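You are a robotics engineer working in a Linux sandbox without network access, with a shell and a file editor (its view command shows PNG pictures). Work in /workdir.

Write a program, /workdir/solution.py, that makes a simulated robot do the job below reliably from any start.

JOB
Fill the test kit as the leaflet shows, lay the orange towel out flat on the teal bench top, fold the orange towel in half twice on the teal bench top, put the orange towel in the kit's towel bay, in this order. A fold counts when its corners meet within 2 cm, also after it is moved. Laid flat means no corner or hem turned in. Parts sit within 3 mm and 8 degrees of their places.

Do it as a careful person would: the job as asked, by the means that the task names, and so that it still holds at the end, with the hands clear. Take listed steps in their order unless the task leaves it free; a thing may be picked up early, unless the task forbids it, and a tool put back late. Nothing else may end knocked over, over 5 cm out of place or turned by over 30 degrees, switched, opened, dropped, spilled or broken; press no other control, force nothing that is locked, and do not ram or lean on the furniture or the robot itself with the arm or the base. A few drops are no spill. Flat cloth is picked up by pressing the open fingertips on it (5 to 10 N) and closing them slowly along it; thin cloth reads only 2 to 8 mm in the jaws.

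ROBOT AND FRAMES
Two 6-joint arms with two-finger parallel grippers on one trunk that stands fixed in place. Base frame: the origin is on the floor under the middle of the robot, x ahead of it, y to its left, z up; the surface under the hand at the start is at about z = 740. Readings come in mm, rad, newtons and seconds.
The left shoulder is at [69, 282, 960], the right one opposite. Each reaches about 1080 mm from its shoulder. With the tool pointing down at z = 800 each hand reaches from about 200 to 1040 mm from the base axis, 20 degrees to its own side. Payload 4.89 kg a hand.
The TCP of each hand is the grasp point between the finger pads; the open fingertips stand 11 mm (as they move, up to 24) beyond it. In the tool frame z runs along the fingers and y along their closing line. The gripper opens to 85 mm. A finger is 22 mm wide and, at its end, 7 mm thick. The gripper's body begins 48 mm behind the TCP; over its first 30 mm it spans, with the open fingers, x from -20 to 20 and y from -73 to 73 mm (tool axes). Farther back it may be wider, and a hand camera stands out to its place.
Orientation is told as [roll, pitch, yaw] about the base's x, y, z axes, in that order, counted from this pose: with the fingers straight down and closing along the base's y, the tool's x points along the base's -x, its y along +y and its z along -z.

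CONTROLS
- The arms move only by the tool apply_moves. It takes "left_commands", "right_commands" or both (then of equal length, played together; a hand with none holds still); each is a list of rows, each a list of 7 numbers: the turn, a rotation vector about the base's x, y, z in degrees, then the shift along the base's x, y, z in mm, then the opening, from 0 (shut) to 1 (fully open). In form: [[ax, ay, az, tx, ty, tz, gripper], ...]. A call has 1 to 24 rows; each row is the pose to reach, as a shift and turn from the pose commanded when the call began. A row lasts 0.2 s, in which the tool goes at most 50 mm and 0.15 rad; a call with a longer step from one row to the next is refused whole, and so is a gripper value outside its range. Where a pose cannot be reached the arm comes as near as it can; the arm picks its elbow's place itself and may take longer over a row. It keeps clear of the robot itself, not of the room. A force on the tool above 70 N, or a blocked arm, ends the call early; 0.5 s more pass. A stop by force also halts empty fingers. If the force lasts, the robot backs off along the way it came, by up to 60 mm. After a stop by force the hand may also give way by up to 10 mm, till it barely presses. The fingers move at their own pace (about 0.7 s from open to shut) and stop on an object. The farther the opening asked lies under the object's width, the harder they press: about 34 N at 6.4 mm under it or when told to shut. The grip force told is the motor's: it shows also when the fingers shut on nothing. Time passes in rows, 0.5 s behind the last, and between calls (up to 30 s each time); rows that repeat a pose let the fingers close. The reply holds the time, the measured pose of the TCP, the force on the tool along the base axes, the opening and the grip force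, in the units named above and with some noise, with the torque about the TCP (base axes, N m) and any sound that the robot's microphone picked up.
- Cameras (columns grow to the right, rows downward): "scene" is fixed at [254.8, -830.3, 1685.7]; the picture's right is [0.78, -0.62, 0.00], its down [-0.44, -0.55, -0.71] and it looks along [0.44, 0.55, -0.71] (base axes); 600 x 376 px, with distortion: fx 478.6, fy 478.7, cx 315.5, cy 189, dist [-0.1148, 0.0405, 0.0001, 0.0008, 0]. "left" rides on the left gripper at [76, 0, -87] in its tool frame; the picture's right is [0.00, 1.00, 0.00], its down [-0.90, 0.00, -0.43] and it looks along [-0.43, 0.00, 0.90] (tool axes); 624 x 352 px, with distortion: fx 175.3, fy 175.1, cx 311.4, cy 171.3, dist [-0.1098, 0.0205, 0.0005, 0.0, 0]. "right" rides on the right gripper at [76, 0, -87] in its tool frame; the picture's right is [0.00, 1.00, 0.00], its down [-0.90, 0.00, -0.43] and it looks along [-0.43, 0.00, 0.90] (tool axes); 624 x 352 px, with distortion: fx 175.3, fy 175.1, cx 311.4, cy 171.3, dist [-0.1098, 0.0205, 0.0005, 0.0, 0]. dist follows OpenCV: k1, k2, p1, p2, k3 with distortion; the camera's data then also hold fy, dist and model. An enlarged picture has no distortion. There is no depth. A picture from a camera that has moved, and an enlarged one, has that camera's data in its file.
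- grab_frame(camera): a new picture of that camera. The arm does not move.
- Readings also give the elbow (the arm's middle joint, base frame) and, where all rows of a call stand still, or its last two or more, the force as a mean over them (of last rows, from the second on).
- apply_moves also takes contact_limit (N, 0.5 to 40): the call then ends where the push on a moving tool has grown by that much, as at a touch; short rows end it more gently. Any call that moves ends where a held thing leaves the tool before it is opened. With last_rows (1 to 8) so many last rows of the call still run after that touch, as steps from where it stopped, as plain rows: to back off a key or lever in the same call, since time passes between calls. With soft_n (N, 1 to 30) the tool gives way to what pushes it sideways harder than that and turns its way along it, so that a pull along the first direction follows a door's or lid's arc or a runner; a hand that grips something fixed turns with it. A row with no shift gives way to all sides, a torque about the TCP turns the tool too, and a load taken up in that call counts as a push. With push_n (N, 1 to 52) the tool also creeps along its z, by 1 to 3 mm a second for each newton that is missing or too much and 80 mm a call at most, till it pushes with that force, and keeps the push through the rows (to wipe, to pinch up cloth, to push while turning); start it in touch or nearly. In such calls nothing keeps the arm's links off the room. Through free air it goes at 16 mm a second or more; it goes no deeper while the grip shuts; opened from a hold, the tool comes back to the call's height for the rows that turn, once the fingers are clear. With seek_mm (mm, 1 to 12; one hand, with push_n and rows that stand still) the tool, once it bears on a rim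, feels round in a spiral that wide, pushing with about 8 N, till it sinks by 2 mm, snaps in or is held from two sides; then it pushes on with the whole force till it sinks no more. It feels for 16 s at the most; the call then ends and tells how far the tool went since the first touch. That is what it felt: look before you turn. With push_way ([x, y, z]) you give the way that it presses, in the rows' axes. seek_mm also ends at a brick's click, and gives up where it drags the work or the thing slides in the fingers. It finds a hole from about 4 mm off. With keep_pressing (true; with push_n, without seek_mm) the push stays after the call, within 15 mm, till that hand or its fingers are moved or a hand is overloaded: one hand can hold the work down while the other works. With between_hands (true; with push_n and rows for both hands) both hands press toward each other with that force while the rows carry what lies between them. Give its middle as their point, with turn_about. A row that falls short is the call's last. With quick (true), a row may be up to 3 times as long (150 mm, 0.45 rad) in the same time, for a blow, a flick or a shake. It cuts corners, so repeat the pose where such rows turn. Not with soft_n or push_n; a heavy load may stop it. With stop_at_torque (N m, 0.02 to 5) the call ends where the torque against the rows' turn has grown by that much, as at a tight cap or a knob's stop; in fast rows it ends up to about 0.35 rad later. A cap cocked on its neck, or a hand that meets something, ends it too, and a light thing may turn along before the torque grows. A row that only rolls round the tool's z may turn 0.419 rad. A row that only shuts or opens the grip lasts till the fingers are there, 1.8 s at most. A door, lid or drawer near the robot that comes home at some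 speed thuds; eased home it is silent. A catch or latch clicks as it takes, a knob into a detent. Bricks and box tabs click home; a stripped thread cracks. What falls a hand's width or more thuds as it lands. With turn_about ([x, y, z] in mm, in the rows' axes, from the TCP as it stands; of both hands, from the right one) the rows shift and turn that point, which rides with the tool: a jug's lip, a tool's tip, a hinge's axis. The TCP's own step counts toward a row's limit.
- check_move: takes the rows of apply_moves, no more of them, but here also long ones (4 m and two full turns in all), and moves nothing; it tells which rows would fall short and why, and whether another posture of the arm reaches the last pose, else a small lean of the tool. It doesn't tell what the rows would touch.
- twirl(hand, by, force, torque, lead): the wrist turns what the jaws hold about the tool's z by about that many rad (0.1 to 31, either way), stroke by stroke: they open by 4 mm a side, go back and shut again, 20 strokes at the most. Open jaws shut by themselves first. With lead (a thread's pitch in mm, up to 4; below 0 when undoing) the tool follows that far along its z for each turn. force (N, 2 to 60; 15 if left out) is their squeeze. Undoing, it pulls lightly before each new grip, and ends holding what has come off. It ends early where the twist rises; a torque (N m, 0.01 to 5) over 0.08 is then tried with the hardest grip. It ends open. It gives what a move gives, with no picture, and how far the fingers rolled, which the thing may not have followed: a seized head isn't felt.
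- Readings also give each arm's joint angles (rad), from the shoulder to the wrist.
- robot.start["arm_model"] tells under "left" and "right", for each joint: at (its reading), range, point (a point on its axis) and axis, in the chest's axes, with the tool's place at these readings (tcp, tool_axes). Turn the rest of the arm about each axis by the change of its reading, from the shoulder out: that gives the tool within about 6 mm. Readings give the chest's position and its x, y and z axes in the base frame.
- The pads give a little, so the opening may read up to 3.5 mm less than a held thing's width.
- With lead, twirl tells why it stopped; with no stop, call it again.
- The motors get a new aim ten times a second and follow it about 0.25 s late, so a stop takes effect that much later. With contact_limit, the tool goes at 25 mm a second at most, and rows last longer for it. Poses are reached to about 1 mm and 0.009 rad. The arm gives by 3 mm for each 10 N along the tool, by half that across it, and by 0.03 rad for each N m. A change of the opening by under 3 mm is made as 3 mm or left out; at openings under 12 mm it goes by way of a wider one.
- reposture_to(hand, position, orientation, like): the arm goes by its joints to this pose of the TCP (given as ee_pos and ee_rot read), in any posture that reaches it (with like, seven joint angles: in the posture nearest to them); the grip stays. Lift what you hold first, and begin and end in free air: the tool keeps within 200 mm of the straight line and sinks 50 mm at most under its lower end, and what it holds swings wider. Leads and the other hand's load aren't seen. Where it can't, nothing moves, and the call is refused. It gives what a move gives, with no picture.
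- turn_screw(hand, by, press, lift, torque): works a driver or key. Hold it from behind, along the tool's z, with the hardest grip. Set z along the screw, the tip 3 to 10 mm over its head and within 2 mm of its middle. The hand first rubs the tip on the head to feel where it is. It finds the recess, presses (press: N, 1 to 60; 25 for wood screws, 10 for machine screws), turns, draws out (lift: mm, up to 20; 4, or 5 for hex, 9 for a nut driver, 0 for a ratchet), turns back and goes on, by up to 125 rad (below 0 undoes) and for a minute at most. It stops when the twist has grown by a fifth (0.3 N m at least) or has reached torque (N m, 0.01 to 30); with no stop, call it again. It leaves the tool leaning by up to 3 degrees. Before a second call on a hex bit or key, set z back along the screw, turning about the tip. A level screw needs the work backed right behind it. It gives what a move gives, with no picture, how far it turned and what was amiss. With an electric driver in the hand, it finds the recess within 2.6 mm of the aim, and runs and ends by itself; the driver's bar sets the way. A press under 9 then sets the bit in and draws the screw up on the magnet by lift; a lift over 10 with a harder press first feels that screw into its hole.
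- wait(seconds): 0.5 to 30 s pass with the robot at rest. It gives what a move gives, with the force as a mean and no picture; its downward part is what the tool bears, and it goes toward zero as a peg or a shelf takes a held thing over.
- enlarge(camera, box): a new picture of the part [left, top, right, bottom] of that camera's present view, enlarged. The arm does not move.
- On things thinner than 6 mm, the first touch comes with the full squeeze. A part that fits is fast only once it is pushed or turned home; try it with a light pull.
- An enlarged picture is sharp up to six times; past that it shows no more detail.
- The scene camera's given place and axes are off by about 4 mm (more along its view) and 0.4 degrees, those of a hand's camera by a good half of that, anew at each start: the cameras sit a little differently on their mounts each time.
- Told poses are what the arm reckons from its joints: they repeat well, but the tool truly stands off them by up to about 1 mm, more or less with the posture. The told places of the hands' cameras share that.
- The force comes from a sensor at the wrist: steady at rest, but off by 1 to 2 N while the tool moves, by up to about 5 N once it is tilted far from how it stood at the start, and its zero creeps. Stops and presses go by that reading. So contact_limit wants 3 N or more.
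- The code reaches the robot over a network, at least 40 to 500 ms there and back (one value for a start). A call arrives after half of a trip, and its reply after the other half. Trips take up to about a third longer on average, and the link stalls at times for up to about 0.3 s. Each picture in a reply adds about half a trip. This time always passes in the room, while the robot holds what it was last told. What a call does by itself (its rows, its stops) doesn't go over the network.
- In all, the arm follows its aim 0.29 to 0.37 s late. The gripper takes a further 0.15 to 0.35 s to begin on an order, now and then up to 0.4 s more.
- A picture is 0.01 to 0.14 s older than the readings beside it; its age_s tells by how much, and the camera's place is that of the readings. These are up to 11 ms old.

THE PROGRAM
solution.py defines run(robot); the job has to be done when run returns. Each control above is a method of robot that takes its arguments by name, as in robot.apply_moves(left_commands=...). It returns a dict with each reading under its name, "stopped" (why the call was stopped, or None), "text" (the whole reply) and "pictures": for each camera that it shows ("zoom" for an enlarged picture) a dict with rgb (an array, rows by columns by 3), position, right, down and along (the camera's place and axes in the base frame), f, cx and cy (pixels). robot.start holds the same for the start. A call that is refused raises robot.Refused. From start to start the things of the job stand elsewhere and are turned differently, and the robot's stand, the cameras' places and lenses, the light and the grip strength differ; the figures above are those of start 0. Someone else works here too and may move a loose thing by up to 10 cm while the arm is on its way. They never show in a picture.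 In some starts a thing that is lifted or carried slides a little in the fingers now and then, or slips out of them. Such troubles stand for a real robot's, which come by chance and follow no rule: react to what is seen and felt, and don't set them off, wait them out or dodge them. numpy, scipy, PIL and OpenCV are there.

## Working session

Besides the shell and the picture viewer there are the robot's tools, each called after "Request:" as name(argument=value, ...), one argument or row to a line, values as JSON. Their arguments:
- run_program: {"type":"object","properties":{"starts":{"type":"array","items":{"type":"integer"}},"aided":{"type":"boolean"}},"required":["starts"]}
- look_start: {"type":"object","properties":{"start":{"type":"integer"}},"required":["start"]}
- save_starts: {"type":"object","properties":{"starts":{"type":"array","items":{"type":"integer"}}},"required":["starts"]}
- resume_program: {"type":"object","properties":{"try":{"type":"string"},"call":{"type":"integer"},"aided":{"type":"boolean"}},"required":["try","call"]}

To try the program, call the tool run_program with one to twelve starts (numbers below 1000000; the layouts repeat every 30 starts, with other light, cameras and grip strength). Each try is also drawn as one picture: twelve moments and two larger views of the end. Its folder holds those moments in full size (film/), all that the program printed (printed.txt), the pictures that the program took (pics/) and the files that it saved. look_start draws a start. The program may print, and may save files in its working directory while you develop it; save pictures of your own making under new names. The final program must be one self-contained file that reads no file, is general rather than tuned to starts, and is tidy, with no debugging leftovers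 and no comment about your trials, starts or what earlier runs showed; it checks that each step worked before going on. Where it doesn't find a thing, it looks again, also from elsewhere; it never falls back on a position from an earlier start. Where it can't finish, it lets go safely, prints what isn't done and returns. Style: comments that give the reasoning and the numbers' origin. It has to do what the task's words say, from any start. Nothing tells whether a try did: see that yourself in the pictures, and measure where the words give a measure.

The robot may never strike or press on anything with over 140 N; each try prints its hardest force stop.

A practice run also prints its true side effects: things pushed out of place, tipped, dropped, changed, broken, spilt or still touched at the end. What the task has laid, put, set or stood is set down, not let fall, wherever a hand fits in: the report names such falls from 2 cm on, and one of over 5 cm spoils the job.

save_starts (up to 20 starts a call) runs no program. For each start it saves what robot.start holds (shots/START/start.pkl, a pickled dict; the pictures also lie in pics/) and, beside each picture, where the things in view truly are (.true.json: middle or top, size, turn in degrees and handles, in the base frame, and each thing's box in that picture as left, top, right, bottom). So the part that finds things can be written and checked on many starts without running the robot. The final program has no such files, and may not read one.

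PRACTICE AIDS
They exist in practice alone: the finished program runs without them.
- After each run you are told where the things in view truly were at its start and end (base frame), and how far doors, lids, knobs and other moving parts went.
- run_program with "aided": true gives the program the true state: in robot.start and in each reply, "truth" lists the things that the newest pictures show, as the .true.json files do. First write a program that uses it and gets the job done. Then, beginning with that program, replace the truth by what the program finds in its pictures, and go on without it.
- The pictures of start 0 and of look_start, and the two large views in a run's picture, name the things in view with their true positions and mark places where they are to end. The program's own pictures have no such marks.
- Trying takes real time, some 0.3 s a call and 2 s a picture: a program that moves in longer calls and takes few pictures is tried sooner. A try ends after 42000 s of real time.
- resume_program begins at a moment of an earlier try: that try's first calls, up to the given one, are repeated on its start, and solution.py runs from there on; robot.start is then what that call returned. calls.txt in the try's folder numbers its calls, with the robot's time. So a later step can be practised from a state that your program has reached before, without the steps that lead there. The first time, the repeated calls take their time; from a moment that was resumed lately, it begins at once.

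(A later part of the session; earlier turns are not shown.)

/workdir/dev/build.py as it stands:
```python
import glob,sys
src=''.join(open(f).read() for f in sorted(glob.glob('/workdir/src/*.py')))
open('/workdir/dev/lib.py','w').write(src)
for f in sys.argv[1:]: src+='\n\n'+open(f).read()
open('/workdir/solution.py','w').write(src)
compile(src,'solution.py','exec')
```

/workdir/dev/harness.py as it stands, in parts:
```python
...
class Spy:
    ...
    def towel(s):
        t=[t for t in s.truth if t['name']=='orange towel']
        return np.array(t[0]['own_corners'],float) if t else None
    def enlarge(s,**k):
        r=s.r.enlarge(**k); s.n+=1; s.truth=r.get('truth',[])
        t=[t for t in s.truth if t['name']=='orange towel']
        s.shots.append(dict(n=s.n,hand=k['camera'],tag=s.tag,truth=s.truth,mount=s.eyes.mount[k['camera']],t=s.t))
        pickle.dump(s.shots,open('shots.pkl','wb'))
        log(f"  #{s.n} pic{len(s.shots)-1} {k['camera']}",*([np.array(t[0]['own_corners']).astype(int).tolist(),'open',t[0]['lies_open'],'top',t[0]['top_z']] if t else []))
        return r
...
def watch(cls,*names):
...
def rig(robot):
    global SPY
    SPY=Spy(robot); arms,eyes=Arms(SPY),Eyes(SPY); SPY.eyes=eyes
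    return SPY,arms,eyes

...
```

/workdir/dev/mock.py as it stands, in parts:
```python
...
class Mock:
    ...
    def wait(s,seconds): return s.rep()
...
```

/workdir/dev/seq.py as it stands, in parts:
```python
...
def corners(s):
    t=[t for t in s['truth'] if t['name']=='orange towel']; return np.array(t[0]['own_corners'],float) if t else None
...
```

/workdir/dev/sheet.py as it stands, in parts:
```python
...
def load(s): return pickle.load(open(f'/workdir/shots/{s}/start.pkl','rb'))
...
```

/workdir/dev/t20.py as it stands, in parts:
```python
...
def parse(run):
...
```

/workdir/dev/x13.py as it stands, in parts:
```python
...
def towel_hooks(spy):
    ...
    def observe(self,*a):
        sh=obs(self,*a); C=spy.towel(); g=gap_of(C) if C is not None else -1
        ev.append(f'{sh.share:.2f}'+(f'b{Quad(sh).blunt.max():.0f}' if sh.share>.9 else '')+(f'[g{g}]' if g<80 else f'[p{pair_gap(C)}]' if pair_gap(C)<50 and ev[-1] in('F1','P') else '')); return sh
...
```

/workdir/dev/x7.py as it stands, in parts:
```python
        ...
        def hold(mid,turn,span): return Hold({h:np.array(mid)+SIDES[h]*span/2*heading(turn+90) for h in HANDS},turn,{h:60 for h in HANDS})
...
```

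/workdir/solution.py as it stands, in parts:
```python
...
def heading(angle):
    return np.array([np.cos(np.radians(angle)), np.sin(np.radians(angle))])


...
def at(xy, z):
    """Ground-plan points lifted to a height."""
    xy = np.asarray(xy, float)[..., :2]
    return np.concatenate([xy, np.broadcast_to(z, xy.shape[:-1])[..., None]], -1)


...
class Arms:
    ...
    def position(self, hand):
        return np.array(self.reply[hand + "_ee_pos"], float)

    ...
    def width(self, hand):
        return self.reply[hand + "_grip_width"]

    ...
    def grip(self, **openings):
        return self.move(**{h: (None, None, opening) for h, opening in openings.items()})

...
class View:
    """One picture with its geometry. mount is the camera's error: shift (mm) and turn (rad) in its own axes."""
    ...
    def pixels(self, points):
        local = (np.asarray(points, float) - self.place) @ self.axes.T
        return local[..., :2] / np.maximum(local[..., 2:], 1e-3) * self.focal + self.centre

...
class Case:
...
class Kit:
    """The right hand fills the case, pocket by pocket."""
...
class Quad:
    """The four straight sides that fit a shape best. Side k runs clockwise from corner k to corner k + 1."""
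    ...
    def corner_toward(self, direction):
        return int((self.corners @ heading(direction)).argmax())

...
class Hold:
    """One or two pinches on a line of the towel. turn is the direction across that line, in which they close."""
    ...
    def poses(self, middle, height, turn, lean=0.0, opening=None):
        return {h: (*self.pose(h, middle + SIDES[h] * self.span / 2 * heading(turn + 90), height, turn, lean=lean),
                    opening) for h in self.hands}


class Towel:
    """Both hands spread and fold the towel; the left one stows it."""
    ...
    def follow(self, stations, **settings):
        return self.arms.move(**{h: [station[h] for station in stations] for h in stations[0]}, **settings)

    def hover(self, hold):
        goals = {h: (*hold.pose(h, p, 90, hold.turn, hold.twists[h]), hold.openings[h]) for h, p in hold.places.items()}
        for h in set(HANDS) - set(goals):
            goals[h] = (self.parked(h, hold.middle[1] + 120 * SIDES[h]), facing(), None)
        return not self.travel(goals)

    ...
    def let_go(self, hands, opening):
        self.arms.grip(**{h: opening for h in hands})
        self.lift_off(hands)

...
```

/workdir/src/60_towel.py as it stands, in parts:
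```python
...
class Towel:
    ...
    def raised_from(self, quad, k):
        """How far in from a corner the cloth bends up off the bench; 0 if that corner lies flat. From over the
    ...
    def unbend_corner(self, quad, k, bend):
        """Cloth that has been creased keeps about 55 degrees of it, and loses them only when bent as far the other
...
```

```bash
cd /workdir; cat dev/harness.py dev/x13.py dev/x17.py dev/x19.py dev/rs.py; cat dev/t55.py; cat dev/t50.py
```

```text
import time, pickle, traceback
T0=time.time()
LOG=open('log.txt','w')
np.set_printoptions(suppress=True,linewidth=200)
def log(*a): print(*a,file=LOG,flush=True)
NAMES=['blue test gauge', 'green test gauge', 'large test adapter', 'medium test adapter', 'red test gauge', 'small test adapter']
TABLE=np.array([[[508,44],[410,-153],[685,-119],[533,-139],[662,-26],[653,70]],[[652,85],[481,-119],[436,-20],[457,152],[544,-23],[346,92]],[[578,-77],[658,-162],[432,-47],[532,9],[707,-72],[604,123]],[[688,-179],[569,-178],[795,-163],[470,-295],[601,-274],[809,-110]],[[656,-119],[528,-83],[665,-196],[377,-83],[543,32],[368,-9]],[[538,10],[493,103],[639,-78],[649,118],[685,30],[793,110]],[[443,20],[623,-169],[527,-170],[568,85],[363,-100],[368,0]],[[627,0],[728,89],[414,-106],[604,115],[489,105],[430,124]],[[482,67],[659,-4],[665,105],[805,-203],[677,-151],[826,-16]],[[586,-121],[571,12],[497,-10],[500,-74],[691,-105],[705,8]],[[739,-122],[754,15],[570,-164],[523,-85],[649,-86],[582,-103]],[[337,-27],[566,-119],[515,-247],[331,-148],[481,24],[571,-254]],[[579,-103],[646,-204],[612,-289],[562,-300],[555,-189],[697,-76]],[[505,-143],[393,-1],[409,-241],[460,-4],[665,-7],[465,-61]],[[617,-20],[806,-93],[529,-43],[538,-102],[723,-100],[653,92]],[[536,-30],[625,-132],[766,-149],[547,-272],[540,-194],[592,-256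]],[[645,37],[547,-166],[770,-78],[472,-148],[534,26],[637,-92]],[[618,-99],[466,-49],[625,121],[667,24],[719,-109],[697,-37]],[[388,-112],[548,-173],[657,47],[621,-192],[659,-105],[561,-33]],[[650,-148],[760,-87],[395,-49],[513,-36],[642,13],[597,88]],[[741,-88],[602,37],[566,123],[511,-113],[580,-116],[441,-38]],[[493,3],[611,-31],[644,68],[708,-136],[784,40],[655,164]],[[451,51],[622,42],[581,139],[506,113],[417,-82],[546,-117]],[[717,43],[793,-233],[457,-136],[661,-104],[745,-140],[594,27]],[[478,-119],[703,-165],[335,-246],[360,-94],[634,53],[571,-114]],[[516,-34],[421,14],[669,67],[554,-136],[625,-67],[692,-116]],[[490,-236],[629,-215],[602,-49],[480,-32],[695,-2],[752,-232]],[[399,-154],[717,-213],[403,-291],[681,-104],[638,-20],[640,-180]],[[605,-159],[671,-67],[706,30],[495,-55],[712,-158],[566,59]],[[550,-109],[702,-125],[548,-26],[818,-73],[769,-219],[518,-220]]])
def layout(robot):
    seen={t['name']:t['centre'][:2] for t in robot.start.get('truth',[]) if t['name'] in NAMES}
    return int(np.argmax(sum((np.linalg.norm(TABLE[:,NAMES.index(n)]-p,axis=1)<6)*1 for n,p in seen.items())+np.zeros(30)))
def brief(x):
    if isinstance(x,np.ndarray): return x.round(1).tolist() if x.size<13 else '[..]'
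    if isinstance(x,(float,np.floating)): return round(float(x),2)
    if isinstance(x,dict): return {k:brief(v) for k,v in x.items()}
    if isinstance(x,(list,tuple)): return [brief(v) for v in x]
    if type(x).__name__=='Hold': return brief(x.places),round(x.turn),brief(x.twists),x.openings
    if isinstance(x,Part): return (x.kind,brief(x.place),brief(x.turn),x.tilt,x.base)
    if type(x).__name__=='Quad': return 'Q',x.lengths.round().tolist(),x.blunt.round(1).tolist(),round(float(x.ragged),1)
    if type(x).__name__=='Shape': return 'S',round(float(x.share),3),brief(x.middle),brief(Quad(x))
    if x is None or isinstance(x,(int,str,bool,np.bool_,np.integer)): return x
    return type(x).__name__
class Cap(Exception): pass
class Spy:
    def __init__(s,r):
        s.r=r; s.start=r.start; s.n=0; s.truth=r.start.get('truth',[]); s.shots=[]; s.eyes=None; s.tag=''; s.t=0; s.cap=1e9; s.realcap=1e9
    def __getattr__(s,k):
        f=getattr(s.r,k)
        if k=='Refused': return f
        def g(**a):
            s.n+=1; return f(**a)
        return g
    def towel(s):
        t=[t for t in s.truth if t['name']=='orange towel']
        return np.array(t[0]['own_corners'],float) if t else None
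    def enlarge(s,**k):
        r=s.r.enlarge(**k); s.n+=1; s.truth=r.get('truth',[])
        t=[t for t in s.truth if t['name']=='orange towel']
        s.shots.append(dict(n=s.n,hand=k['camera'],tag=s.tag,truth=s.truth,mount=s.eyes.mount[k['camera']],t=s.t))
        pickle.dump(s.shots,open('shots.pkl','wb'))
        log(f"  #{s.n} pic{len(s.shots)-1} {k['camera']}",*([np.array(t[0]['own_corners']).astype(int).tolist(),'open',t[0]['lies_open'],'top',t[0]['top_z']] if t else []))
        return r
    def apply_moves(s,**k):
        if s.t>s.cap or time.time()-T0>s.realcap: raise Cap()
        try: r=s.r.apply_moves(**k)
        except s.r.Refused as e: log('REFUSED',e,k); raise
        s.n+=1; s.t=r['t']
        hs=[h for h in HANDS if h+'_commands' in k]
        odd=[l for l in r['text'].splitlines() if any(w in l.lower() for w in ('short','sound','reach','slid','slip'))]
        log(f"  #{s.n} t{r['t']} r{time.time()-T0:.0f} n{len(k[hs[0]+'_commands'])}",*[f"{a}={b}" for a,b in k.items() if 'commands' not in a],
            *[f"{h[0].upper()}{r[h+'_ee_pos']} F{r[h+'_force']} w{r[h+'_grip_width']}" for h in hs],(r['stopped'] or '')[:110],' '.join(odd)[:200],*[np.array(t['own_corners']).astype(int).tolist() for t in r.get('truth',[]) if t['name']=='orange towel' and s.tag in('stow','take_edge','second_fold')])
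        return r
SPY=None
def watch(cls,*names):
    for n in names:
        def make(n,f):
            def g(self,*a,**k):
                log(n,*[brief(x) for x in a],brief(k) or ''); old=SPY.tag; SPY.tag=n
                r=f(self,*a,**k); SPY.tag=old
                if r is not None: log(n,'->',brief(r))
                return r
            setattr(cls,n,g)
        make(n,getattr(cls,n))
def rig(robot):
    global SPY
    SPY=Spy(robot); arms,eyes=Arms(SPY),Eyes(SPY); SPY.eyes=eyes
    return SPY,arms,eyes

def hook(robot):
    global SPY
    SPY=Spy(robot); init=Eyes.__init__
    def new(self,r): init(self,r); SPY.eyes=self
    Eyes.__init__=new
    return SPY
def kit_report(truth):
    T=[t for t in truth if t['name'].split()[-1] in('gauge','adapter','coupling')]
    return len(T),sum(t['foot_top_z'][0]==752 and t['tilt']<3 for t in T)
real_run=run
def gap_of(C):
    return round(float(max(np.linalg.norm(a-b) for a in C for b in C)))
def pair_gap(C):
    d=lambda i,j:np.linalg.norm(C[i]-C[j])
    return round(float(min(max(d(0,1),d(2,3)),max(d(0,3),d(1,2)))))
def towel_hooks(spy):
    ev=[]
    watch(Towel,'measure_bench','observe','spread','drag','pinch','set_down','wipe_corner','first_fold','slide','take_edge','pick_up','second_fold','stow','is_stowed','lay_flat')
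    obs=Towel.observe
    def observe(self,*a):
        sh=obs(self,*a); C=spy.towel(); g=gap_of(C) if C is not None else -1
        ev.append(f'{sh.share:.2f}'+(f'b{Quad(sh).blunt.max():.0f}' if sh.share>.9 else '')+(f'[g{g}]' if g<80 else f'[p{pair_gap(C)}]' if pair_gap(C)<50 and ev[-1] in('F1','P') else '')); return sh
    Towel.observe=observe
    for name,tag in (('first_fold','F1'),('second_fold','F2'),('stow','ST'),('slide','P'),('wipe_corner','W'),('drag','D')):
        def make(f,tag):
            def g(self,*a,**k):
                r=f(self,*a,**k); ev.append(tag+('x' if r is False or r is np.False_ else '')); return r
            return g
        setattr(Towel,name,make(getattr(Towel,name),tag))
    imp=Towel.improve
    def improve(self,*a,**k):
        if k.get('turn_over'): ev.append('FLIP')
        return imp(self,*a,**k)
    Towel.improve=improve
    return ev
def run(robot):
    spy=hook(robot); spy.cap=CAP; spy.realcap=REALCAP
    watch(Kit,'calibrate','survey','approach','take','aim_at_pocket','insert','locate_case','clear_spot','examine','set_aside','fetch','quarter_turn','stand_up','clear_case','feel_top')
    ev=towel_hooks(spy); fill=Kit.fill
    def filling(self):
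        if robot.start['t']>50:
            self.empty=[]; self.locate_case(); self.eyes.mount['right']=RESUME_MOUNT
        else: fill(self)
        ev.append(f'kit{kit_report(spy.truth)[1]}@{spy.t:.0f}')
    Kit.fill=filling
    try: real_run(spy)
    except Cap: print('cap')
    except Exception: log(traceback.format_exc()); print('ERR',traceback.format_exc()[-400:])
    print(*ev)
CAP,REALCAP=900,9000
RESUME_MOUNT=np.array([1.67101, -1.40676, -4.33003, 0.00018, 0.00012, -0.00169])
def bench_hook():
    mb=Towel.measure_bench
    def g(self):
        mb(self); t=[t for t in SPY.truth if 'bench' in t['name']]
        log('bench',round(self.front,1),round(self.left_edge,1),t and t[0]['top'],self.eyes.mount['left'].round(1))
    Towel.measure_bench=g
bench_hook()
RESUME_MOUNT=np.array([0.8381,-0.30416,0.10736,0.00874,-0.00291,0.00533]); CAP=1300
def run(robot):
    spy,arms,eyes=rig(robot)
    print(robot.start['text'][:900])
    def chk(tag,**moves):
        r=robot.check_move(**{h+'_commands':[[0,0,0,*d,0.75]] for h,d in moves.items()})
        print(tag,moves,'->',r['text'][:260].replace('\n',' '))
    for h in HANDS:
        for d in ((0,0,40),(40,0,0),(0,40*SIDES[h],0)): chk('',**{h:d})
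    kit=Kit(arms,eyes); kit.case=Case((436.5,-395),0); T=Towel(arms,eyes,kit); T.front,T.left_edge=310,520
    print(T.travel({'left':(T.parked('left',220),facing(),85),'right':(np.array([500,220,1080.]),facing(),85)}))
    print(arms.reply['text'][:700])
    for h in HANDS:
        print(h,arms.move(**{h:(arms.position(h)+(0,100*SIDES[h],0),None,None)}),arms.position(h))
        print(h,arms.move(**{h:(arms.above(h,900),None,None)}),arms.position(h))
def resumed(robot,mount,case,front,near,leading):
    global TOUCH,PRESS,T,spy,arms,eyes
    TOUCH=(18,0,22); PRESS=6
    spy,arms,eyes=rig(robot); eyes.mount['right']=np.array(mount)
    watch(Towel,'observe','spread','drag','pinch','set_down','wipe_corner','first_fold','second_fold','push_to_edge','take_edge','stow')
    def peek(self,tag,box=[162,40,462,250]):
        old=spy.tag; spy.tag='peek '+tag; eyes.look('left',box); spy.tag=old; print(tag,arms.position('left').round(),rel(),arms.width('left'))
    Towel.peek=peek
    kit=Kit(arms,eyes); kit.case=Case(*case)
    T=Towel(arms,eyes,kit); T.front=front; T.last_seen=np.array(near,float); T.leading=np.array(leading,float)
def rel():
    C=spy.towel()
    return None if C is None else ((C-[0,0,740]).astype(int).tolist(),'gap',round(float(max(np.linalg.norm(a-b) for a in C for b in C))))
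def see():
    sh=T.observe(); q=Quad(sh)
    m=('share',round(sh.share,3),'sides',q.lengths.round(),'blunt',q.blunt.round(),'rag',round(float(q.ragged)),'edge',round(T.left_edge),'over',round(q.middles[:,1].max()-T.left_edge),rel()); log(*m); print(*m)
    return sh,q
M31=[1.671,-1.407,-4.330,0.000183,0.000125,-0.001691]
"""2D elastoplastic chain along the corner's diagonal; x outward from the flat tip's place"""
import numpy as np
from scipy.optimize import minimize
S=13.26; N=14; Y=np.radians(56)
def solve(phi,rest,K,clamp=None,g=2):
    # phi[i]: slope of segment i (from node i+1 to node i, toward the tip); node N is fixed on the bench
    n=np.arange(N+1); m=np.maximum(2*n*S*S,S*S/3); k=K*2*S*n[1:N]
    def f(p):
        x=-N*S+np.cumsum((S*np.cos(p))[::-1])[::-1]; z=np.cumsum((S*np.sin(p))[::-1])[::-1]
        th=p[:-1]-p[1:]-rest; a=np.abs(th); el=np.minimum(a,Y)
        E=(k*(el*el/2+Y*(a-el)+0.01*(a-el)**2)).sum()+(m[:N]*z).sum()+2e4*(np.minimum(z,0)**2).sum()
        M=k*np.sign(th)*(el+0.02*(a-el)); G=np.zeros(N); G[:-1]+=M; G[1:]-=M
        fz=m[:N]+4e4*np.minimum(z,0); fx=np.zeros(N)
        if clamp is not None:
            cx,cz,psi=clamp; E+=1e4*((x[g]-cx)**2+(z[g]-cz)**2)+5e6*((p[:g]-psi)**2).sum()
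            fx[g]+=2e4*(x[g]-cx); fz[g]+=2e4*(z[g]-cz); G[:g]+=1e7*(p[:g]-psi)
        G+=S*np.cos(p)*np.cumsum(fz)-S*np.sin(p)*np.cumsum(fx)
        return E/1e5,G/1e5
    p=minimize(f,phi,jac=True,method='L-BFGS-B',options=dict(maxiter=600)).x
    th=p[:-1]-p[1:]; return p,np.clip(rest,th-Y,th+Y)
def trial(rest0,g,a,h,lean=0,K=1500,err=0):
    rest=np.zeros(N-1); rest[:len(rest0)]=np.radians(rest0); p=np.zeros(N); p[:g]=np.pi/2; x0=-g*S
    up=np.pi/2-np.radians(lean)
    path=[(0,0,np.pi/2),(a*.3,h*.75,np.pi/2),(a,h,up),(a*.3,h*.75,np.pi/2),(0,0,np.pi/2)]
    for A,B in zip(path,path[1:]):
        for t in np.linspace(0,1,6)[1:]:
            q=np.array(A)*(1-t)+np.array(B)*t; p,rest=solve(p,rest,K,(x0-q[0],q[1],q[2]),g)
        if B is path[2]: peak=np.degrees(rest[:6]).round()
    p,rest=solve(p,rest,K)
    return peak,np.degrees(rest[:6]).round(),round(S*np.sin(p).sum(),1)
if __name__=='__main__':
    for g,r0 in ((2,[0,55]),(1,[55,0])):
        for a,h,lean in ((40,45,0),(55,40,0),(55,55,0),(70,45,0),(70,60,0),(90,50,0),(90,70,0),(40,50,30),(55,60,30)):
            print(g,a,h,lean,*trial(r0,g,a,h,lean))
"""corner heights and shortfalls at each observation"""
import sys,re,numpy as np
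for run in sys.argv[1:]:
    print(run); ev=[]
    L=open(f'runs/{run}/log.txt').read().split('\n'); C=None; t=0
    for l in L:
        m=re.match(r'\s+#\d+ t([\d.]+)',l)
        if m: t=float(m[1])
        m=re.match(r'\s+#\d+ pic(\d+) \w+ (\[\[.*\]\])',l)
        if m: C=np.array(eval(m[2])); n=m[1]
        m=re.match(r'(spread|drag|wipe_corner|first_fold|slide|second_fold|stow) (?!->)',l)
        if m: ev.append(m[1][:6]+(l[l.rindex(')')+1:][:3] if m[1]=='wipe_corner' else ''))
        m=re.match(r"observe -> \('S', ([\d.]+).*'Q', (\[.*?\]), (\[.*?\])",l)
        if m and C is not None:
            if float(m[1])>.9 or any(e.startswith(('first','slide','secon','stow')) for e in ev):
                d=[int(np.linalg.norm(C[k,:2]-C[(k+1)%4,:2])) for k in range(4)]
                print(f'  t{t:.0f} p{n}',*ev,m[1],'z',(C[:,2]-741).tolist(),'d',d,'b',m[3] if float(m[1])>.9 else ''); ev=[]
            else: ev.append(f'({m[1][1:4]} z{(C[:,2]-741).tolist()})'.replace(' ','')) if float(m[1])>.68 else None
```

```bash
cd /workdir; sed -n 260,270p runs/035_start216/calls.txt; grep -n "#26[0-9] " runs/035_start216/log.txt | cut -c1-260; cat > dev/x21.py <<'EOF'
def setup(robot):
    global spy,arms,eyes,T
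    spy,arms,eyes=rig(robot); spy.cap=1000
    eyes.mount['right']=np.array([1.2274,-0.15889,-2.98339,-0.00228,-0.00205,-0.00175]); eyes.mount['left']=np.array([-1.23127,2.13219,-2.6494,0,0,0])
    watch(Towel,'raised_from','unbend_corner')
    ev=towel_hooks(spy)
    kit=Kit(arms,eyes); kit.case=Case((436.5,-345),0); kit.empty=[]
    T=Towel(arms,eyes,kit); T.front,T.left_edge=304.5,576.1; T.last_seen=np.array([472.,160])
    return ev
def rel():
    C=spy.towel(); return None if C is None else (C-[0,0,741]).round().astype(int).tolist()
def survey():
    sh=T.observe(); q=Quad(sh); print('share',round(sh.share,3),q.lengths.round(),q.blunt.round(1),rel())
    out={}
    for d in (45,135,-135,-45):
        k=q.corner_toward(d); out[k]=T.raised_from(q,k); print('  corner',q.corners[k].round(),'bend',round(float(out[k]),1))
    return q,out
def run(robot):
    ev=setup(robot)
    try:
        q,out=survey()
        for k,b in out.items():
            if b:
                T.unbend_corner(q,k,b); print('unbent',k)
        q,out=survey()
    except Exception: print(traceback.format_exc()[-600:])
    print(*ev)
EOF
python3 dev/build.py dev/harness.py dev/x13.py dev/x17.py dev/x21.py; python3 -c "import ast;ast.parse(open('solution.py').read())"; cat dev/mock2.py | head -80
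```

```text
260 566.6 s apply_moves
261 569.1 s apply_moves
262 571.4 s apply_moves
263 573.1 s apply_moves
264 576.1 s apply_moves
265 576.4 s enlarge
266 580.4 s apply_moves
267 581.8 s apply_moves
268 600.5 s apply_moves
269 601.8 s apply_moves
270 606.0 s apply_moves
415:  #260 t566.6 r3397 n19 L[607.7, 225.2, 802.5] F[0.7, -0.1, 0.6] w2.3 R[364.6, 225.4, 801.3] F[0.0, 1.2, 0.4] w2.3  
417:  #261 t569.1 r3423 n4 L[607.4, 221.9, 768.9] F[0.9, 0.3, 1.0] w2.3 R[365.3, 222.0, 767.4] F[-1.3, 0.8, 0.8] w2.3  
418:  #262 t571.4 r3445 n7 push_n=6 L[607.9, 276.4, 767.1] F[0.6, -0.1, 0.8] w64.0 R[364.7, 276.2, 762.4] F[-0.4, 0.5, 0.5] w64.4  
419:  #263 t573.1 r3457 n4 L[607.3, 276.3, 839.1] F[0.8, 0.0, 0.7] w64.0 R[365.1, 276.5, 840.1] F[-0.4, 0.2, -0.2] w64.4  
421:  #264 t576.1 r3466 n11 L[449.2, 495.8, 1049.6] F[0.9, 0.0, 0.7] w85.0 R[501.9, 165.7, 1081.1] F[-0.9, 0.6, 0.2] w85.0  
422:  #265 pic54 right [[320, 23, 747], [607, 7, 750], [625, 299, 741], [336, 313, 759]] open 1.0 top 759.0
427:  #266 t580.4 r3478 n14 L[476.5, 290.7, 853.9] F[0.6, 0.5, 1.0] w49.9 R[462.7, 30.6, 854.8] F[-0.7, 0.3, 0.1] w50.3  
428:  #267 t581.8 r3485 n2 L[476.6, 291.4, 767.1] F[0.7, 0.4, 0.9] w49.9 R[462.6, 30.8, 768.1] F[-0.5, 0.5, 0.4] w50.3  
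429:  #268 t600.5 r3727 n9 push_n=8 L[476.0, 290.8, 765.6] F[1.3, 0.6, 3.1] w2.3 R[463.0, 31.0, 765.2] F[-3.0, -0.4, 9.2] w2.3  
430:  #269 t601.8 r3751 n2 L[477.4, 292.3, 782.7] F[1.0, 0.0, 0.4] w2.3 R[461.7, 31.2, 781.5] F[-0.6, 1.5, 0.3] w2.3  
"""kinematic mock: python3 dev/mock.py  (runs solution.py in /tmp/mock)"""
import os,sys,runpy,numpy as np,cv2,pickle
from scipy.spatial.transform import Rotation as R
D=np.diag([-1.,1,-1])
class Refused(Exception): pass
class Mock:
    Refused=Refused
    def __init__(s,states,start=3):
        s.start=pickle.load(open(f'/workdir/shots/{start}/start.pkl','rb')); s.t=0; s.states=states; s.k=0
        s.p={h:np.array(s.start[h+'_ee_pos'],float) for h in('left','right')}; s.a={h:D.copy() for h in s.p}; s.w={h:85. for h in s.p}; s.held=False
    def rep(s,st=None):
        r={'t':round(s.t,1),'stopped':st,'text':''}
        for h in s.p:
            r[h+'_ee_pos']=s.p[h].round(1).tolist(); r[h+'_ee_rot']=R.from_matrix(s.a[h]@D.T).as_euler('xyz').tolist(); r[h+'_force']=[0,0,0]; r[h+'_torque']=[0,0,0]
            r[h+'_grip_width']=max(s.w[h],6.0); r[h+'_grip_force']=30 if s.w[h]<3 else 0
        return r
    def apply_moves(s,**k):
        st=None; n=set()
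        for h in s.p:
            rows=k.get(h+'_commands')
            if rows is None: continue
            rows=np.array(rows,float); n.add(len(rows)); assert 1<=len(rows)<=24 and len(n)==1 and np.isfinite(rows).all()
            prev=np.zeros(7)
            for r in rows:
                turn=(R.from_rotvec(r[:3],degrees=True)*R.from_rotvec(prev[:3],degrees=True).inv()).magnitude(); d=np.linalg.norm(r[3:6]-prev[3:6])
                if d>50 or turn>(0.419 if d==0 else 0.15): raise Refused(f'{h} {d} {turn}')
                prev=r
            s.p[h]=s.p[h]+prev[3:6]; s.a[h]=R.from_rotvec(prev[:3],degrees=True).as_matrix()@s.a[h]; s.w[h]=prev[6]*85
            if 'push_n' in k: s.p[h][2]=764
            if s.p[h][2]<750: print('LOW',h,s.p[h])
        held=min(s.w.values())<2
        pass
        if (s.held and not held) or k.get('contact_limit')==3: s.k=min(s.k+1,len(s.states)-1)
        s.held=held; s.t+=0.2*n.pop()+0.7
        return s.rep(st)
    def wait(s,seconds): return s.rep()
    def enlarge(s,camera,box):
        A=s.a[camera]; o=s.p[camera]+A@[76,0,-87]; ax=np.array([[0,1,0],[-.903,0,-.43],[-.43,0,.903]])@A.T
        z=624/(box[2]-box[0]); f=175.3*z; cx=(311.4-box[0])*z; cy=(171.3-box[1])*z; H=int((box[3]-box[1])*z)
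        u,v=np.meshgrid(np.arange(624),np.arange(H)); rays=np.stack([(u-cx)/f,(v-cy)/f,np.ones(u.shape)],-1)@ax
        P=(o+rays*((742-o[2])/np.minimum(rays[...,2],-1e-3))[...,None])[...,:2].astype(np.float32)
        world=np.full((1600,1400,3),120,np.uint8); world[800-560:800+623,306:1000]=(78,130,128)
        poly=np.array(s.states[s.k],float); cv2.fillPoly(world,[(poly+(0,800)).astype(np.int32)],(205,100,30))
        im=cv2.remap(world,P[...,0],P[...,1]+800,cv2.INTER_LINEAR)
        tr=[{'name':'orange towel','own_corners':np.c_[poly[[0]*4],[741]*4].tolist(),'lies_open':1,'top_z':742}]
        return {'truth':tr,'pictures':{'zoom':dict(rgb=im,position=o,right=ax[0],down=ax[1],along=ax[2],f=f,cx=cx,cy=cy)}}
box=lambda a,b,c,d:[(a,c),(b,c),(b,d),(a,d)]
STATES=[box(345,640,-175,120),box(370,520,220,518),box(370,520,356,654),box(370,520,360,510),box(370,520,508,658),box(600,750,-520,-370)]
os.makedirs('/tmp/mock',exist_ok=True); os.chdir('/tmp/mock')
for start in map(int,sys.argv[1:] or [3]):
    g=runpy.run_path('/workdir/solution.py'); g=g['run'].__globals__
    def cal(self,*a,**k): self.case=g['Case']((536.5,-445),0)
    g['Kit'].calibrate=cal; g['Kit'].fill=cal; g['Kit'].locate_case=cal; g['Kit'].check=lambda s:None
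    m=Mock(STATES,start); g['run'](m); print('mock time',round(m.t),'state',m.k)
    if os.path.exists('log.txt'): os.system('grep -A14 Traceback log.txt')
```

Request:
resume_program(
  try="035_start216",
  call=265,
  aided=true,
)

```text
start 216: the program ran to its end; ended at 675 s after 38 calls; force stops 0; side effects: none; picture: runs/037_start216/film.png
truly, at the start (base frame, mm): blue test gauge middle [443.0, 20.0, 755.0], turned -28.0 degrees; green test gauge middle [623.0, -169.0, 755.0], turned 123.0 degrees; red test gauge middle [363.0, -100.0, 755.0], turned -56.0 degrees; small test adapter middle [368.0, 0.0, 756.0], turned -1.0 degrees; test coupling middle [647.0, 52.0, 758.0], turned -92.0 degrees; medium test adapter middle [568.0, 85.0, 756.0], turned 58.0 degrees; test coupling middle [531.0, -78.0, 758.0], turned 7.0 degrees; large test adapter middle [527.0, -170.0, 756.0], turned 35.0 degrees; test coupling middle [588.0, -104.0, 758.0], turned -122.0 degrees; orange towel middle [457.0, 250.0, 759.0], its own corners [[507.0, 277.0, 741.0], [552.0, 219.0, 774.0], [363.0, 202.0, 741.0], [435.0, 330.0, 776.0]], 29% lying open; teal bench top top [650.0, -20.0, 740.0], turned -90.0 degrees; kit's towel bay top [572.0, -345.0, 744.0], turned -90.0 degrees; test kit leaflet middle [847.0, -227.0, 873.0], turned -88.0 degrees; test kit case middle [508.0, -345.0, 754.0], turned -90.0 degrees
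truly, at the end (base frame, mm): blue test gauge middle [437.0, -278.0, 767.0], turned -90.0 degrees; green test gauge middle [437.0, -346.0, 767.0], turned -91.0 degrees; red test gauge middle [437.0, -413.0, 767.0], turned -92.0 degrees; small test adapter middle [372.0, -292.0, 768.0], turned 30.0 degrees; test coupling middle [373.0, -261.0, 770.0], turned -99.0 degrees; medium test adapter middle [372.0, -359.0, 768.0], turned 85.0 degrees; test coupling middle [372.0, -393.0, 770.0], turned 47.0 degrees; large test adapter middle [372.0, -427.0, 768.0], turned 30.0 degrees; test coupling middle [372.0, -327.0, 770.0], turned -120.0 degrees; orange towel middle [467.0, 166.0, 741.0], its own corners [[316.0, 28.0, 746.0], [602.0, 12.0, 750.0], [620.0, 304.0, 741.0], [335.0, 315.0, 760.0]], 100% lying open; teal bench top top [650.0, -20.0, 740.0], turned -90.0 degrees; kit's towel bay top [572.0, -345.0, 744.0], turned -90.0 degrees; test kit case middle [508.0, -345.0, 754.0], turned -90.0 degrees; test kit leaflet middle [847.0, -227.0, 873.0], turned -88.0 degrees
share 0.966 [297. 291. 292. 295.] [3.6 3.6 1.2 2.9] [[320, 23, 6], [607, 7, 9], [625, 299, 0], [336, 313, 18]]
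  corner [626. 298.] bend 0.0
  corner [330. 318.] bend 21.1
  corner [316.  23.] bend 9.4
  corner [607.   7.] bend 7.4
unbent 0
unbent 3
unbent 2
share 0.964 [296. 292. 293. 295.] [6.2 3.7 0.6 3.5] [[316, 28, 5], [602, 12, 9], [620, 304, 0], [335, 315, 19]]
  corner [622. 302.] bend 0.0
  corner [327. 322.] bend 24.5
  corner [311.  28.] bend 9.9
  corner [604.  11.] bend 8.2
0.97b4 0.96b6
```

```bash
cd /workdir; cut -c1-220 runs/037_start216/log.txt; ls runs/037_start216/pics | head -30; cat dev/pu.py
```

```text
observe 
  #1 t578.2 r3655 n4 L[450.2, 490.0, 1050.1] F[0.8, 0.4, 0.9] w85.0 R[486.7, 160.3, 1079.6] F[-0.6, 0.4, 0.7] w85.0  
  #2 pic0 right [[320, 23, 747], [607, 7, 750], [625, 299, 741], [336, 313, 759]] open 1.0 top 759.0
observe -> ('S', 0.966, [469.8, 161.4], ('Q', [297.0, 291.0, 292.0, 295.0], [3.6, 3.6, 1.2, 2.9], 2.9))
raised_from ('Q', [297.0, 291.0, 292.0, 295.0], [3.6, 3.6, 1.2, 2.9], 2.9) 1 
  #3 t583.8 r3671 n20 L[644.6, 313.0, 824.6] F[0.8, 0.5, 0.8] w85.0 R[450.2, -330.1, 1050.3] F[-0.9, 1.0, 0.5] w85.0  
  #4 pic1 left [[320, 23, 747], [607, 7, 750], [625, 299, 741], [336, 313, 759]] open 1.0 top 759.0
raised_from -> 0.0
raised_from ('Q', [297.0, 291.0, 292.0, 295.0], [3.6, 3.6, 1.2, 2.9], 2.9) 0 
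  #5 t588.2 r3685 n14 L[314.0, 335.4, 824.5] F[1.1, 0.4, 0.9] w85.0 R[450.4, -329.8, 1050.3] F[-0.6, 0.9, 0.1] w85.0  
  #6 pic2 left [[320, 23, 747], [607, 7, 750], [625, 299, 741], [336, 313, 759]] open 1.0 top 759.0
raised_from -> 21.05
raised_from ('Q', [297.0, 291.0, 292.0, 295.0], [3.6, 3.6, 1.2, 2.9], 2.9) 3 
  #7 t592.5 r3697 n14 L[297.2, 7.4, 824.4] F[0.6, 0.9, 1.0] w85.0 R[450.2, -329.7, 1050.4] F[-1.1, 0.8, 0.8] w85.0  
  #8 pic3 left [[320, 23, 747], [607, 7, 750], [625, 299, 741], [336, 313, 759]] open 1.0 top 759.0
raised_from -> 9.39
raised_from ('Q', [297.0, 291.0, 292.0, 295.0], [3.6, 3.6, 1.2, 2.9], 2.9) 2 
  #9 t596.8 r3708 n14 L[623.4, -11.3, 824.7] F[0.8, 0.5, 0.8] w85.0 R[450.0, -340.5, 1050.2] F[-0.7, 1.4, 0.7] w85.0  
  #10 pic4 left [[320, 23, 747], [607, 7, 750], [625, 299, 741], [336, 313, 759]] open 1.0 top 759.0
raised_from -> 7.4
unbend_corner ('Q', [297.0, 291.0, 292.0, 295.0], [3.6, 3.6, 1.2, 2.9], 2.9) 0 21.05 
  #11 t601.1 r3720 n14 L[343.7, 301.3, 854.0] F[0.8, 0.4, 1.1] w46.0 R[449.9, -329.6, 1049.7] F[-1.1, 0.0, 0.6] w85.0  
  #12 t613.8 r3833 n6 L[343.6, 302.1, 766.8] F[0.9, 0.2, 1.1] w2.0  
  #13 t614.9 r3847 n1 L[343.6, 302.1, 766.8] F[0.8, 0.3, 1.1] w2.0  
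  #14 t618.3 r3887 n13 L[357.1, 286.9, 812.0] F[1.0, 0.1, 0.5] w2.0  
  #15 t620.2 r3906 n1 L[357.1, 286.8, 812.0] F[1.0, 0.2, 0.7] w59.7  
  #16 t621.4 r3910 n2 L[357.1, 286.9, 838.5] F[0.7, 0.4, 0.7] w59.7  
unbend_corner ('Q', [297.0, 291.0, 292.0, 295.0], [3.6, 3.6, 1.2, 2.9], 2.9) 3 9.39 
  #17 t625.1 r3923 n14 L[322.3, 28.8, 854.3] F[0.8, 0.9, 0.7] w45.6 R[449.9, -420.3, 1050.3] F[-1.5, 1.4, 0.7] w85.0  
  #18 t629.2 r3949 n6 L[322.3, 29.4, 767.3] F[0.7, 0.5, 1.0] w0.0  
  #19 t630.3 r3956 n1 L[322.3, 29.4, 767.3] F[0.5, 0.6, 0.9] w0.0  
  #20 t633.7 r3970 n13 L[337.4, 43.0, 812.1] F[1.2, 0.4, 1.0] w0.0  
  #21 t635.4 r3974 n1 L[337.5, 43.1, 812.1] F[1.1, 0.5, 1.1] w60.1  
  #22 t636.6 r3977 n2 L[337.5, 43.3, 838.9] F[1.0, 0.0, 0.5] w60.1  
unbend_corner ('Q', [297.0, 291.0, 292.0, 295.0], [3.6, 3.6, 1.2, 2.9], 2.9) 2 7.4 
  #23 t640.3 r3984 n14 L[602.4, 12.2, 853.9] F[0.5, 0.0, 0.6] w46.0 R[449.9, -437.2, 1050.5] F[-0.7, 1.0, 0.5] w85.0  
  #24 t643.8 r4001 n6 L[602.4, 12.5, 766.5] F[1.0, -0.1, 1.0] w0.0  
  #25 t644.8 r4008 n1 L[602.4, 12.5, 766.6] F[1.0, 0.2, 0.7] w0.0  
  #26 t648.3 r4022 n13 L[589.0, 27.2, 811.6] F[0.6, 0.4, 0.8] w0.0  
  #27 t650.1 r4026 n1 L[589.2, 27.3, 811.6] F[0.4, 0.4, 1.1] w60.1  
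  #28 t651.4 r4028 n2 L[589.2, 27.3, 839.0] F[0.8, 0.4, 0.4] w60.1  
observe 
  #29 t655.6 r4038 n16 L[449.8, 491.5, 1050.0] F[0.9, 0.3, 0.6] w85.0 R[484.4, 161.7, 1079.6] F[-0.4, 0.4, 0.6] w85.0  
  #30 pic5 right [[316, 28, 746], [602, 12, 750], [620, 304, 741], [335, 315, 760]] open 1.0 top 760.0
observe -> ('S', 0.964, [466.0, 165.7], ('Q', [296.0, 292.0, 293.0, 295.0], [6.2, 3.7, 0.6, 3.5], 4.0))
raised_from ('Q', [296.0, 292.0, 293.0, 295.0], [6.2, 3.7, 0.6, 3.5], 4.0) 1 
  #31 t661.1 r4051 n20 L[639.6, 317.6, 825.0] F[0.5, 0.6, 0.8] w85.0 R[449.8, -329.7, 1049.9] F[-0.9, 1.5, 0.4] w85.0  
  #32 pic6 left [[316, 28, 746], [602, 12, 750], [620, 304, 741], [335, 315, 760]] open 1.0 top 760.0
raised_from -> 0.0
raised_from ('Q', [296.0, 292.0, 293.0, 295.0], [6.2, 3.7, 0.6, 3.5], 4.0) 0 
  #33 t665.5 r4061 n14 L[310.6, 340.2, 824.6] F[1.1, 0.1, 0.7] w85.0 R[449.8, -329.8, 1049.9] F[-0.9, 0.5, 0.0] w85.0  
  #34 pic7 left [[316, 28, 746], [602, 12, 750], [620, 304, 741], [335, 315, 760]] open 1.0 top 760.0
raised_from -> 24.52
raised_from ('Q', [296.0, 292.0, 293.0, 295.0], [6.2, 3.7, 0.6, 3.5], 4.0) 3 
  #35 t669.8 r4071 n14 L[292.3, 12.1, 825.5] F[0.8, 0.4, 0.5] w85.0 R[449.7, -329.8, 1049.9] F[-0.5, 0.9, 0.4] w85.0  
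  #36 pic8 left [[316, 28, 746], [602, 12, 750], [620, 304, 741], [335, 315, 760]] open 1.0 top 760.0
raised_from -> 9.89
raised_from ('Q', [296.0, 292.0, 293.0, 295.0], [6.2, 3.7, 0.6, 3.5], 4.0) 2 
  #37 t674.1 r4082 n14 L[619.8, -6.7, 825.4] F[0.3, 0.0, 0.9] w85.0 R[449.8, -336.7, 1050.2] F[-0.8, 1.4, 0.3] w85.0  
  #38 pic9 left [[316, 28, 746], [602, 12, 750], [620, 304, 741], [335, 315, 760]] open 1.0 top 760.0
raised_from -> 8.19
311_zoom.json
311_zoom.png
313_zoom.json
313_zoom.png
315_zoom.json
315_zoom.png
318_zoom.json
318_zoom.png
320_zoom.json
320_zoom.png
322_zoom.json
322_zoom.png
344_zoom.json
344_zoom.png
346_zoom.json
346_zoom.png
348_zoom.json
348_zoom.png
350_zoom.json
350_zoom.png
352_zoom.json
352_zoom.png
"""unaided runs: COLS run:-1,-2 (zoom pictures by index), cropped round the towel"""
import sys; sys.path.insert(0,'/workdir/dev')
from seq import *
def zooms(run): return sorted(glob.glob(run+'/pics/*_zoom.png'),key=lambda f:int(f.split('/')[-1].split('_')[0]))
if __name__=='__main__':
    ims=[]; half=int(sys.argv[2])
    for a in sys.argv[3:]:
        run,ps=a.split(':'); F=zooms('runs/'+run)
        for p in ps.split(','):
            v=view(dict(file=F[int(p)],mount=np.zeros(6))); sh=find_towel(v,748)
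            c=(sh.outline.min(0)+sh.outline.max(0))/2 if sh else v.place[:2]
            im=np.ascontiguousarray(Plan(v,c-half,c+half,748,2*half/280).rgb[::-1,:,::-1][:280,:280])
            cv2.putText(im,run.split('start')[-1]+' '+p,(4,16),0,0.5,(0,255,255),1); ims.append(im)
    mont(ims,'/workdir/out/a.png',int(sys.argv[1]),280,280)
```

```bash
cd /workdir; python3 - <<'EOF'
import cv2,numpy as np
P='runs/037_start216/pics/%d_zoom.png'
ims=[cv2.resize(cv2.imread(P%n),(520,291)) for n in (313,315,348,318,350,320)]
cv2.imwrite('out/a.png',np.vstack([np.hstack(ims[:3]),np.hstack(ims[3:])]))
EOF
```

```text
(no output)
```

View /workdir/out/a.png

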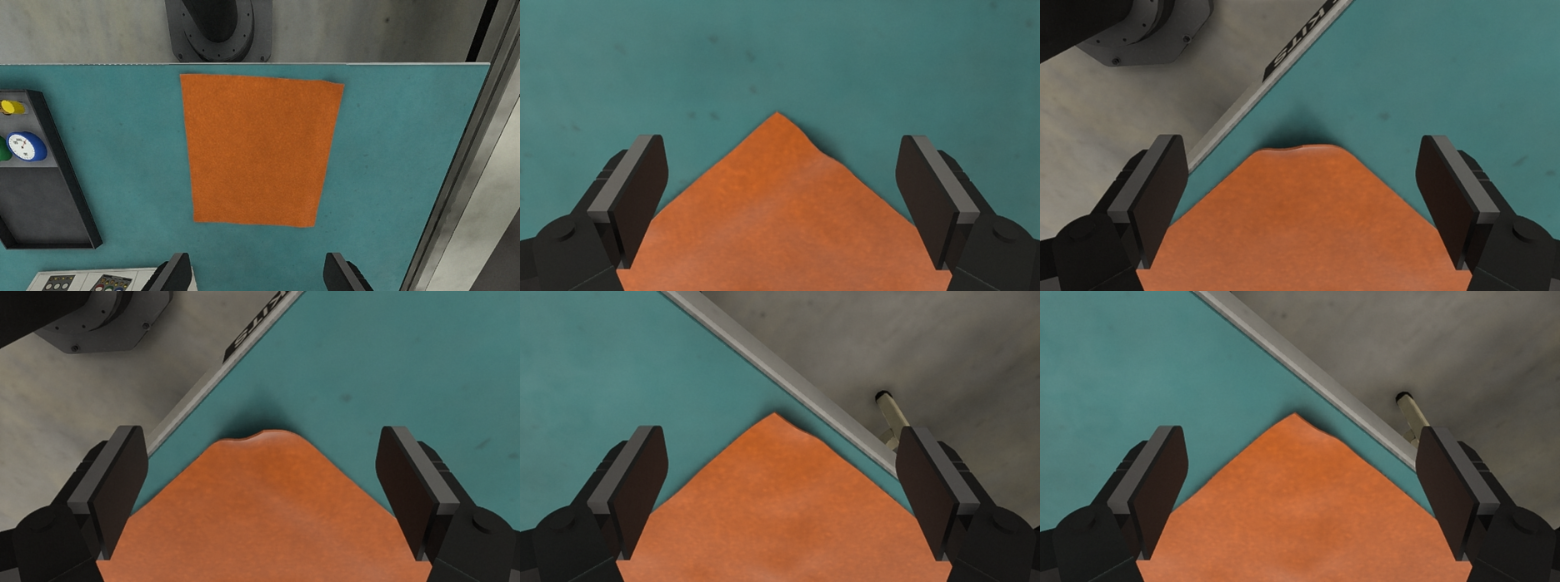

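```bash
cd /workdir
cat > dev/x22.py <<'EOF'
SC=None
def side(tag,p,half=110):
    global SC
    if SC is None: SC=View(spy.r.grab_frame(camera='scene')['pictures']['scene'],np.zeros(6))
    c=SC.pixels(p); r=half*SC.focal/np.linalg.norm(p-SC.place)
    box=[int(max(c[0]-1.4*r,0)),int(max(c[1]-r,0)),int(min(c[0]+1.4*r,599)),int(min(c[1]+r,375))]
    rep=spy.r.enlarge(camera='scene',box=box); spy.truth=rep.get('truth',[])
    cv2.imwrite(f'side_{tag}.png',rep['pictures']['zoom']['rgb'][...,::-1]); print(tag,arms.position('left').round(),arms.width('left'),rel())
def run(robot):
    ev=setup(robot)
    try:
        corner,outward=np.array([330.,318]),heading(135); bend=24
        place=corner-bend*outward; hold=Hold({'left':place},-45,{'left':0.})
        def st(*path): return [hold.poses(place-s*outward,z,hold.turn,lean=-lean,opening=o) for s,z,lean,o in path]
        P=at(place,790)
        T.hover(hold); side('0',P)
        T.follow(st((-10,20,0,0),(-10,2,0,0)),step=10); side('1',P); spy.r.wait(seconds=12)
        T.follow(st((-10,40,0,0),(0,40,0,46))); side('2',P)
        T.follow(st((0,4,0,46))); T.follow(st(*[(0,4,0,o) for o in (34,22,10,0)])); arms.grip(left=0); side('3',P)
        print(T.follow(st((35,55,15,0),(90,100,45,0)),step=20)); side('4',P+(40,-40,30))
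        print(T.follow(st((140,110,55,0),(140,110,55,0)),step=20)); side('5',P+(60,-60,30))
        print(T.follow(st((90,100,45,0),(25,50,20,0)),step=20)); side('6',P)
        T.let_go(['left'],60); side('7',P)
        sh=T.observe(); q=Quad(sh); print('share',round(sh.share,3),q.lengths.round(),q.blunt.round(1),rel()); print(T.raised_from(q,q.corner_toward(135)))
    except Exception: print(traceback.format_exc()[-600:])
EOF
python3 dev/build.py dev/harness.py dev/x13.py dev/x17.py dev/x21.py dev/x22.py; python3 -c "import ast;ast.parse(open('solution.py').read())"; ls runs/035_start216/pics | head -3; python3 -c "
import json,glob
print(json.load(open(glob.glob('runs/035_start216/pics/*scene.json')[0])))"
```

```text
000_left.json
000_left.png
000_right.json
{'position': [80.8, -840.0, 1600.2], 'right': [0.6962, -0.7178, 0.0], 'down': [-0.4915, -0.4768, -0.7288], 'along': [0.5231, 0.5074, -0.6848], 'f': 478.6, 'cx': 315.5, 'cy': 189.0, 'fy': 478.7, 'dist': [-0.1148, 0.0405, 0.0001, 0.0008, 0], 'model': 'radial', 'age_s': 0.031}
```

Request:
resume_program(
  try="035_start216",
  call=265,
  aided=true,
)

```text
start 216: the program ran to its end; ended at 626 s after 25 calls; force stops 0; side effects: none; picture: runs/038_start216/film.png
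truly, at the start (base frame, mm): blue test gauge middle [443.0, 20.0, 755.0], turned -28.0 degrees; green test gauge middle [623.0, -169.0, 755.0], turned 123.0 degrees; red test gauge middle [363.0, -100.0, 755.0], turned -56.0 degrees; small test adapter middle [368.0, 0.0, 756.0], turned -1.0 degrees; test coupling middle [647.0, 52.0, 758.0], turned -92.0 degrees; medium test adapter middle [568.0, 85.0, 756.0], turned 58.0 degrees; test coupling middle [531.0, -78.0, 758.0], turned 7.0 degrees; large test adapter middle [527.0, -170.0, 756.0], turned 35.0 degrees; test coupling middle [588.0, -104.0, 758.0], turned -122.0 degrees; orange towel middle [457.0, 250.0, 759.0], its own corners [[507.0, 277.0, 741.0], [552.0, 219.0, 774.0], [363.0, 202.0, 741.0], [435.0, 330.0, 776.0]], 29% lying open; teal bench top top [650.0, -20.0, 740.0], turned -90.0 degrees; kit's towel bay top [572.0, -345.0, 744.0], turned -90.0 degrees; test kit leaflet middle [847.0, -227.0, 873.0], turned -88.0 degrees; test kit case middle [508.0, -345.0, 754.0], turned -90.0 degrees
truly, at the end (base frame, mm): blue test gauge middle [437.0, -278.0, 767.0], turned -90.0 degrees; green test gauge middle [437.0, -346.0, 767.0], turned -91.0 degrees; red test gauge middle [437.0, -413.0, 767.0], turned -92.0 degrees; small test adapter middle [372.0, -292.0, 768.0], turned 30.0 degrees; test coupling middle [373.0, -261.0, 770.0], turned -99.0 degrees; medium test adapter middle [372.0, -359.0, 768.0], turned 85.0 degrees; test coupling middle [372.0, -393.0, 770.0], turned 47.0 degrees; large test adapter middle [372.0, -427.0, 768.0], turned 30.0 degrees; test coupling middle [372.0, -327.0, 770.0], turned -120.0 degrees; orange towel middle [469.0, 163.0, 741.0], its own corners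 [[319.0, 25.0, 747.0], [606.0, 9.0, 750.0], [623.0, 301.0, 741.0], [337.0, 310.0, 759.0]], 100% lying open; teal bench top top [650.0, -20.0, 740.0], turned -90.0 degrees; kit's towel bay top [572.0, -345.0, 744.0], turned -90.0 degrees; test kit case middle [508.0, -345.0, 754.0], turned -90.0 degrees
0 [347. 301. 854.] 0.0 [[320, 23, 6], [607, 7, 9], [625, 299, 0], [336, 313, 18]]
1 [340. 308. 766.] 0.0 [[320, 23, 6], [607, 7, 9], [625, 299, 0], [331, 318, 0]]
2 [347. 301. 803.] 45.6 [[320, 23, 6], [607, 7, 9], [625, 299, 0], [334, 315, 15]]
3 [347. 301. 768.] 2.0 [[319, 25, 6], [606, 9, 9], [623, 301, 0], [348, 302, 22]]
out of reach
4 [374. 274. 827.] 2.0 [[319, 25, 6], [606, 9, 9], [623, 301, 0], [377, 273, 82]]
out of reach
5 [375. 273. 828.] 2.0 [[319, 25, 6], [606, 9, 9], [623, 301, 0], [378, 272, 83]]
out of reach
6 [375. 273. 828.] 2.0 [[319, 25, 6], [606, 9, 9], [623, 301, 0], [378, 272, 83]]
7 [376. 273. 839.] 60.8 [[319, 25, 6], [606, 9, 9], [623, 301, 0], [337, 310, 18]]
share 0.969 [297. 293. 292. 297.] [8.6 3.9 1.  3.1] [[319, 25, 6], [606, 9, 9], [623, 301, 0], [337, 310, 18]]
27.93315515916953
```

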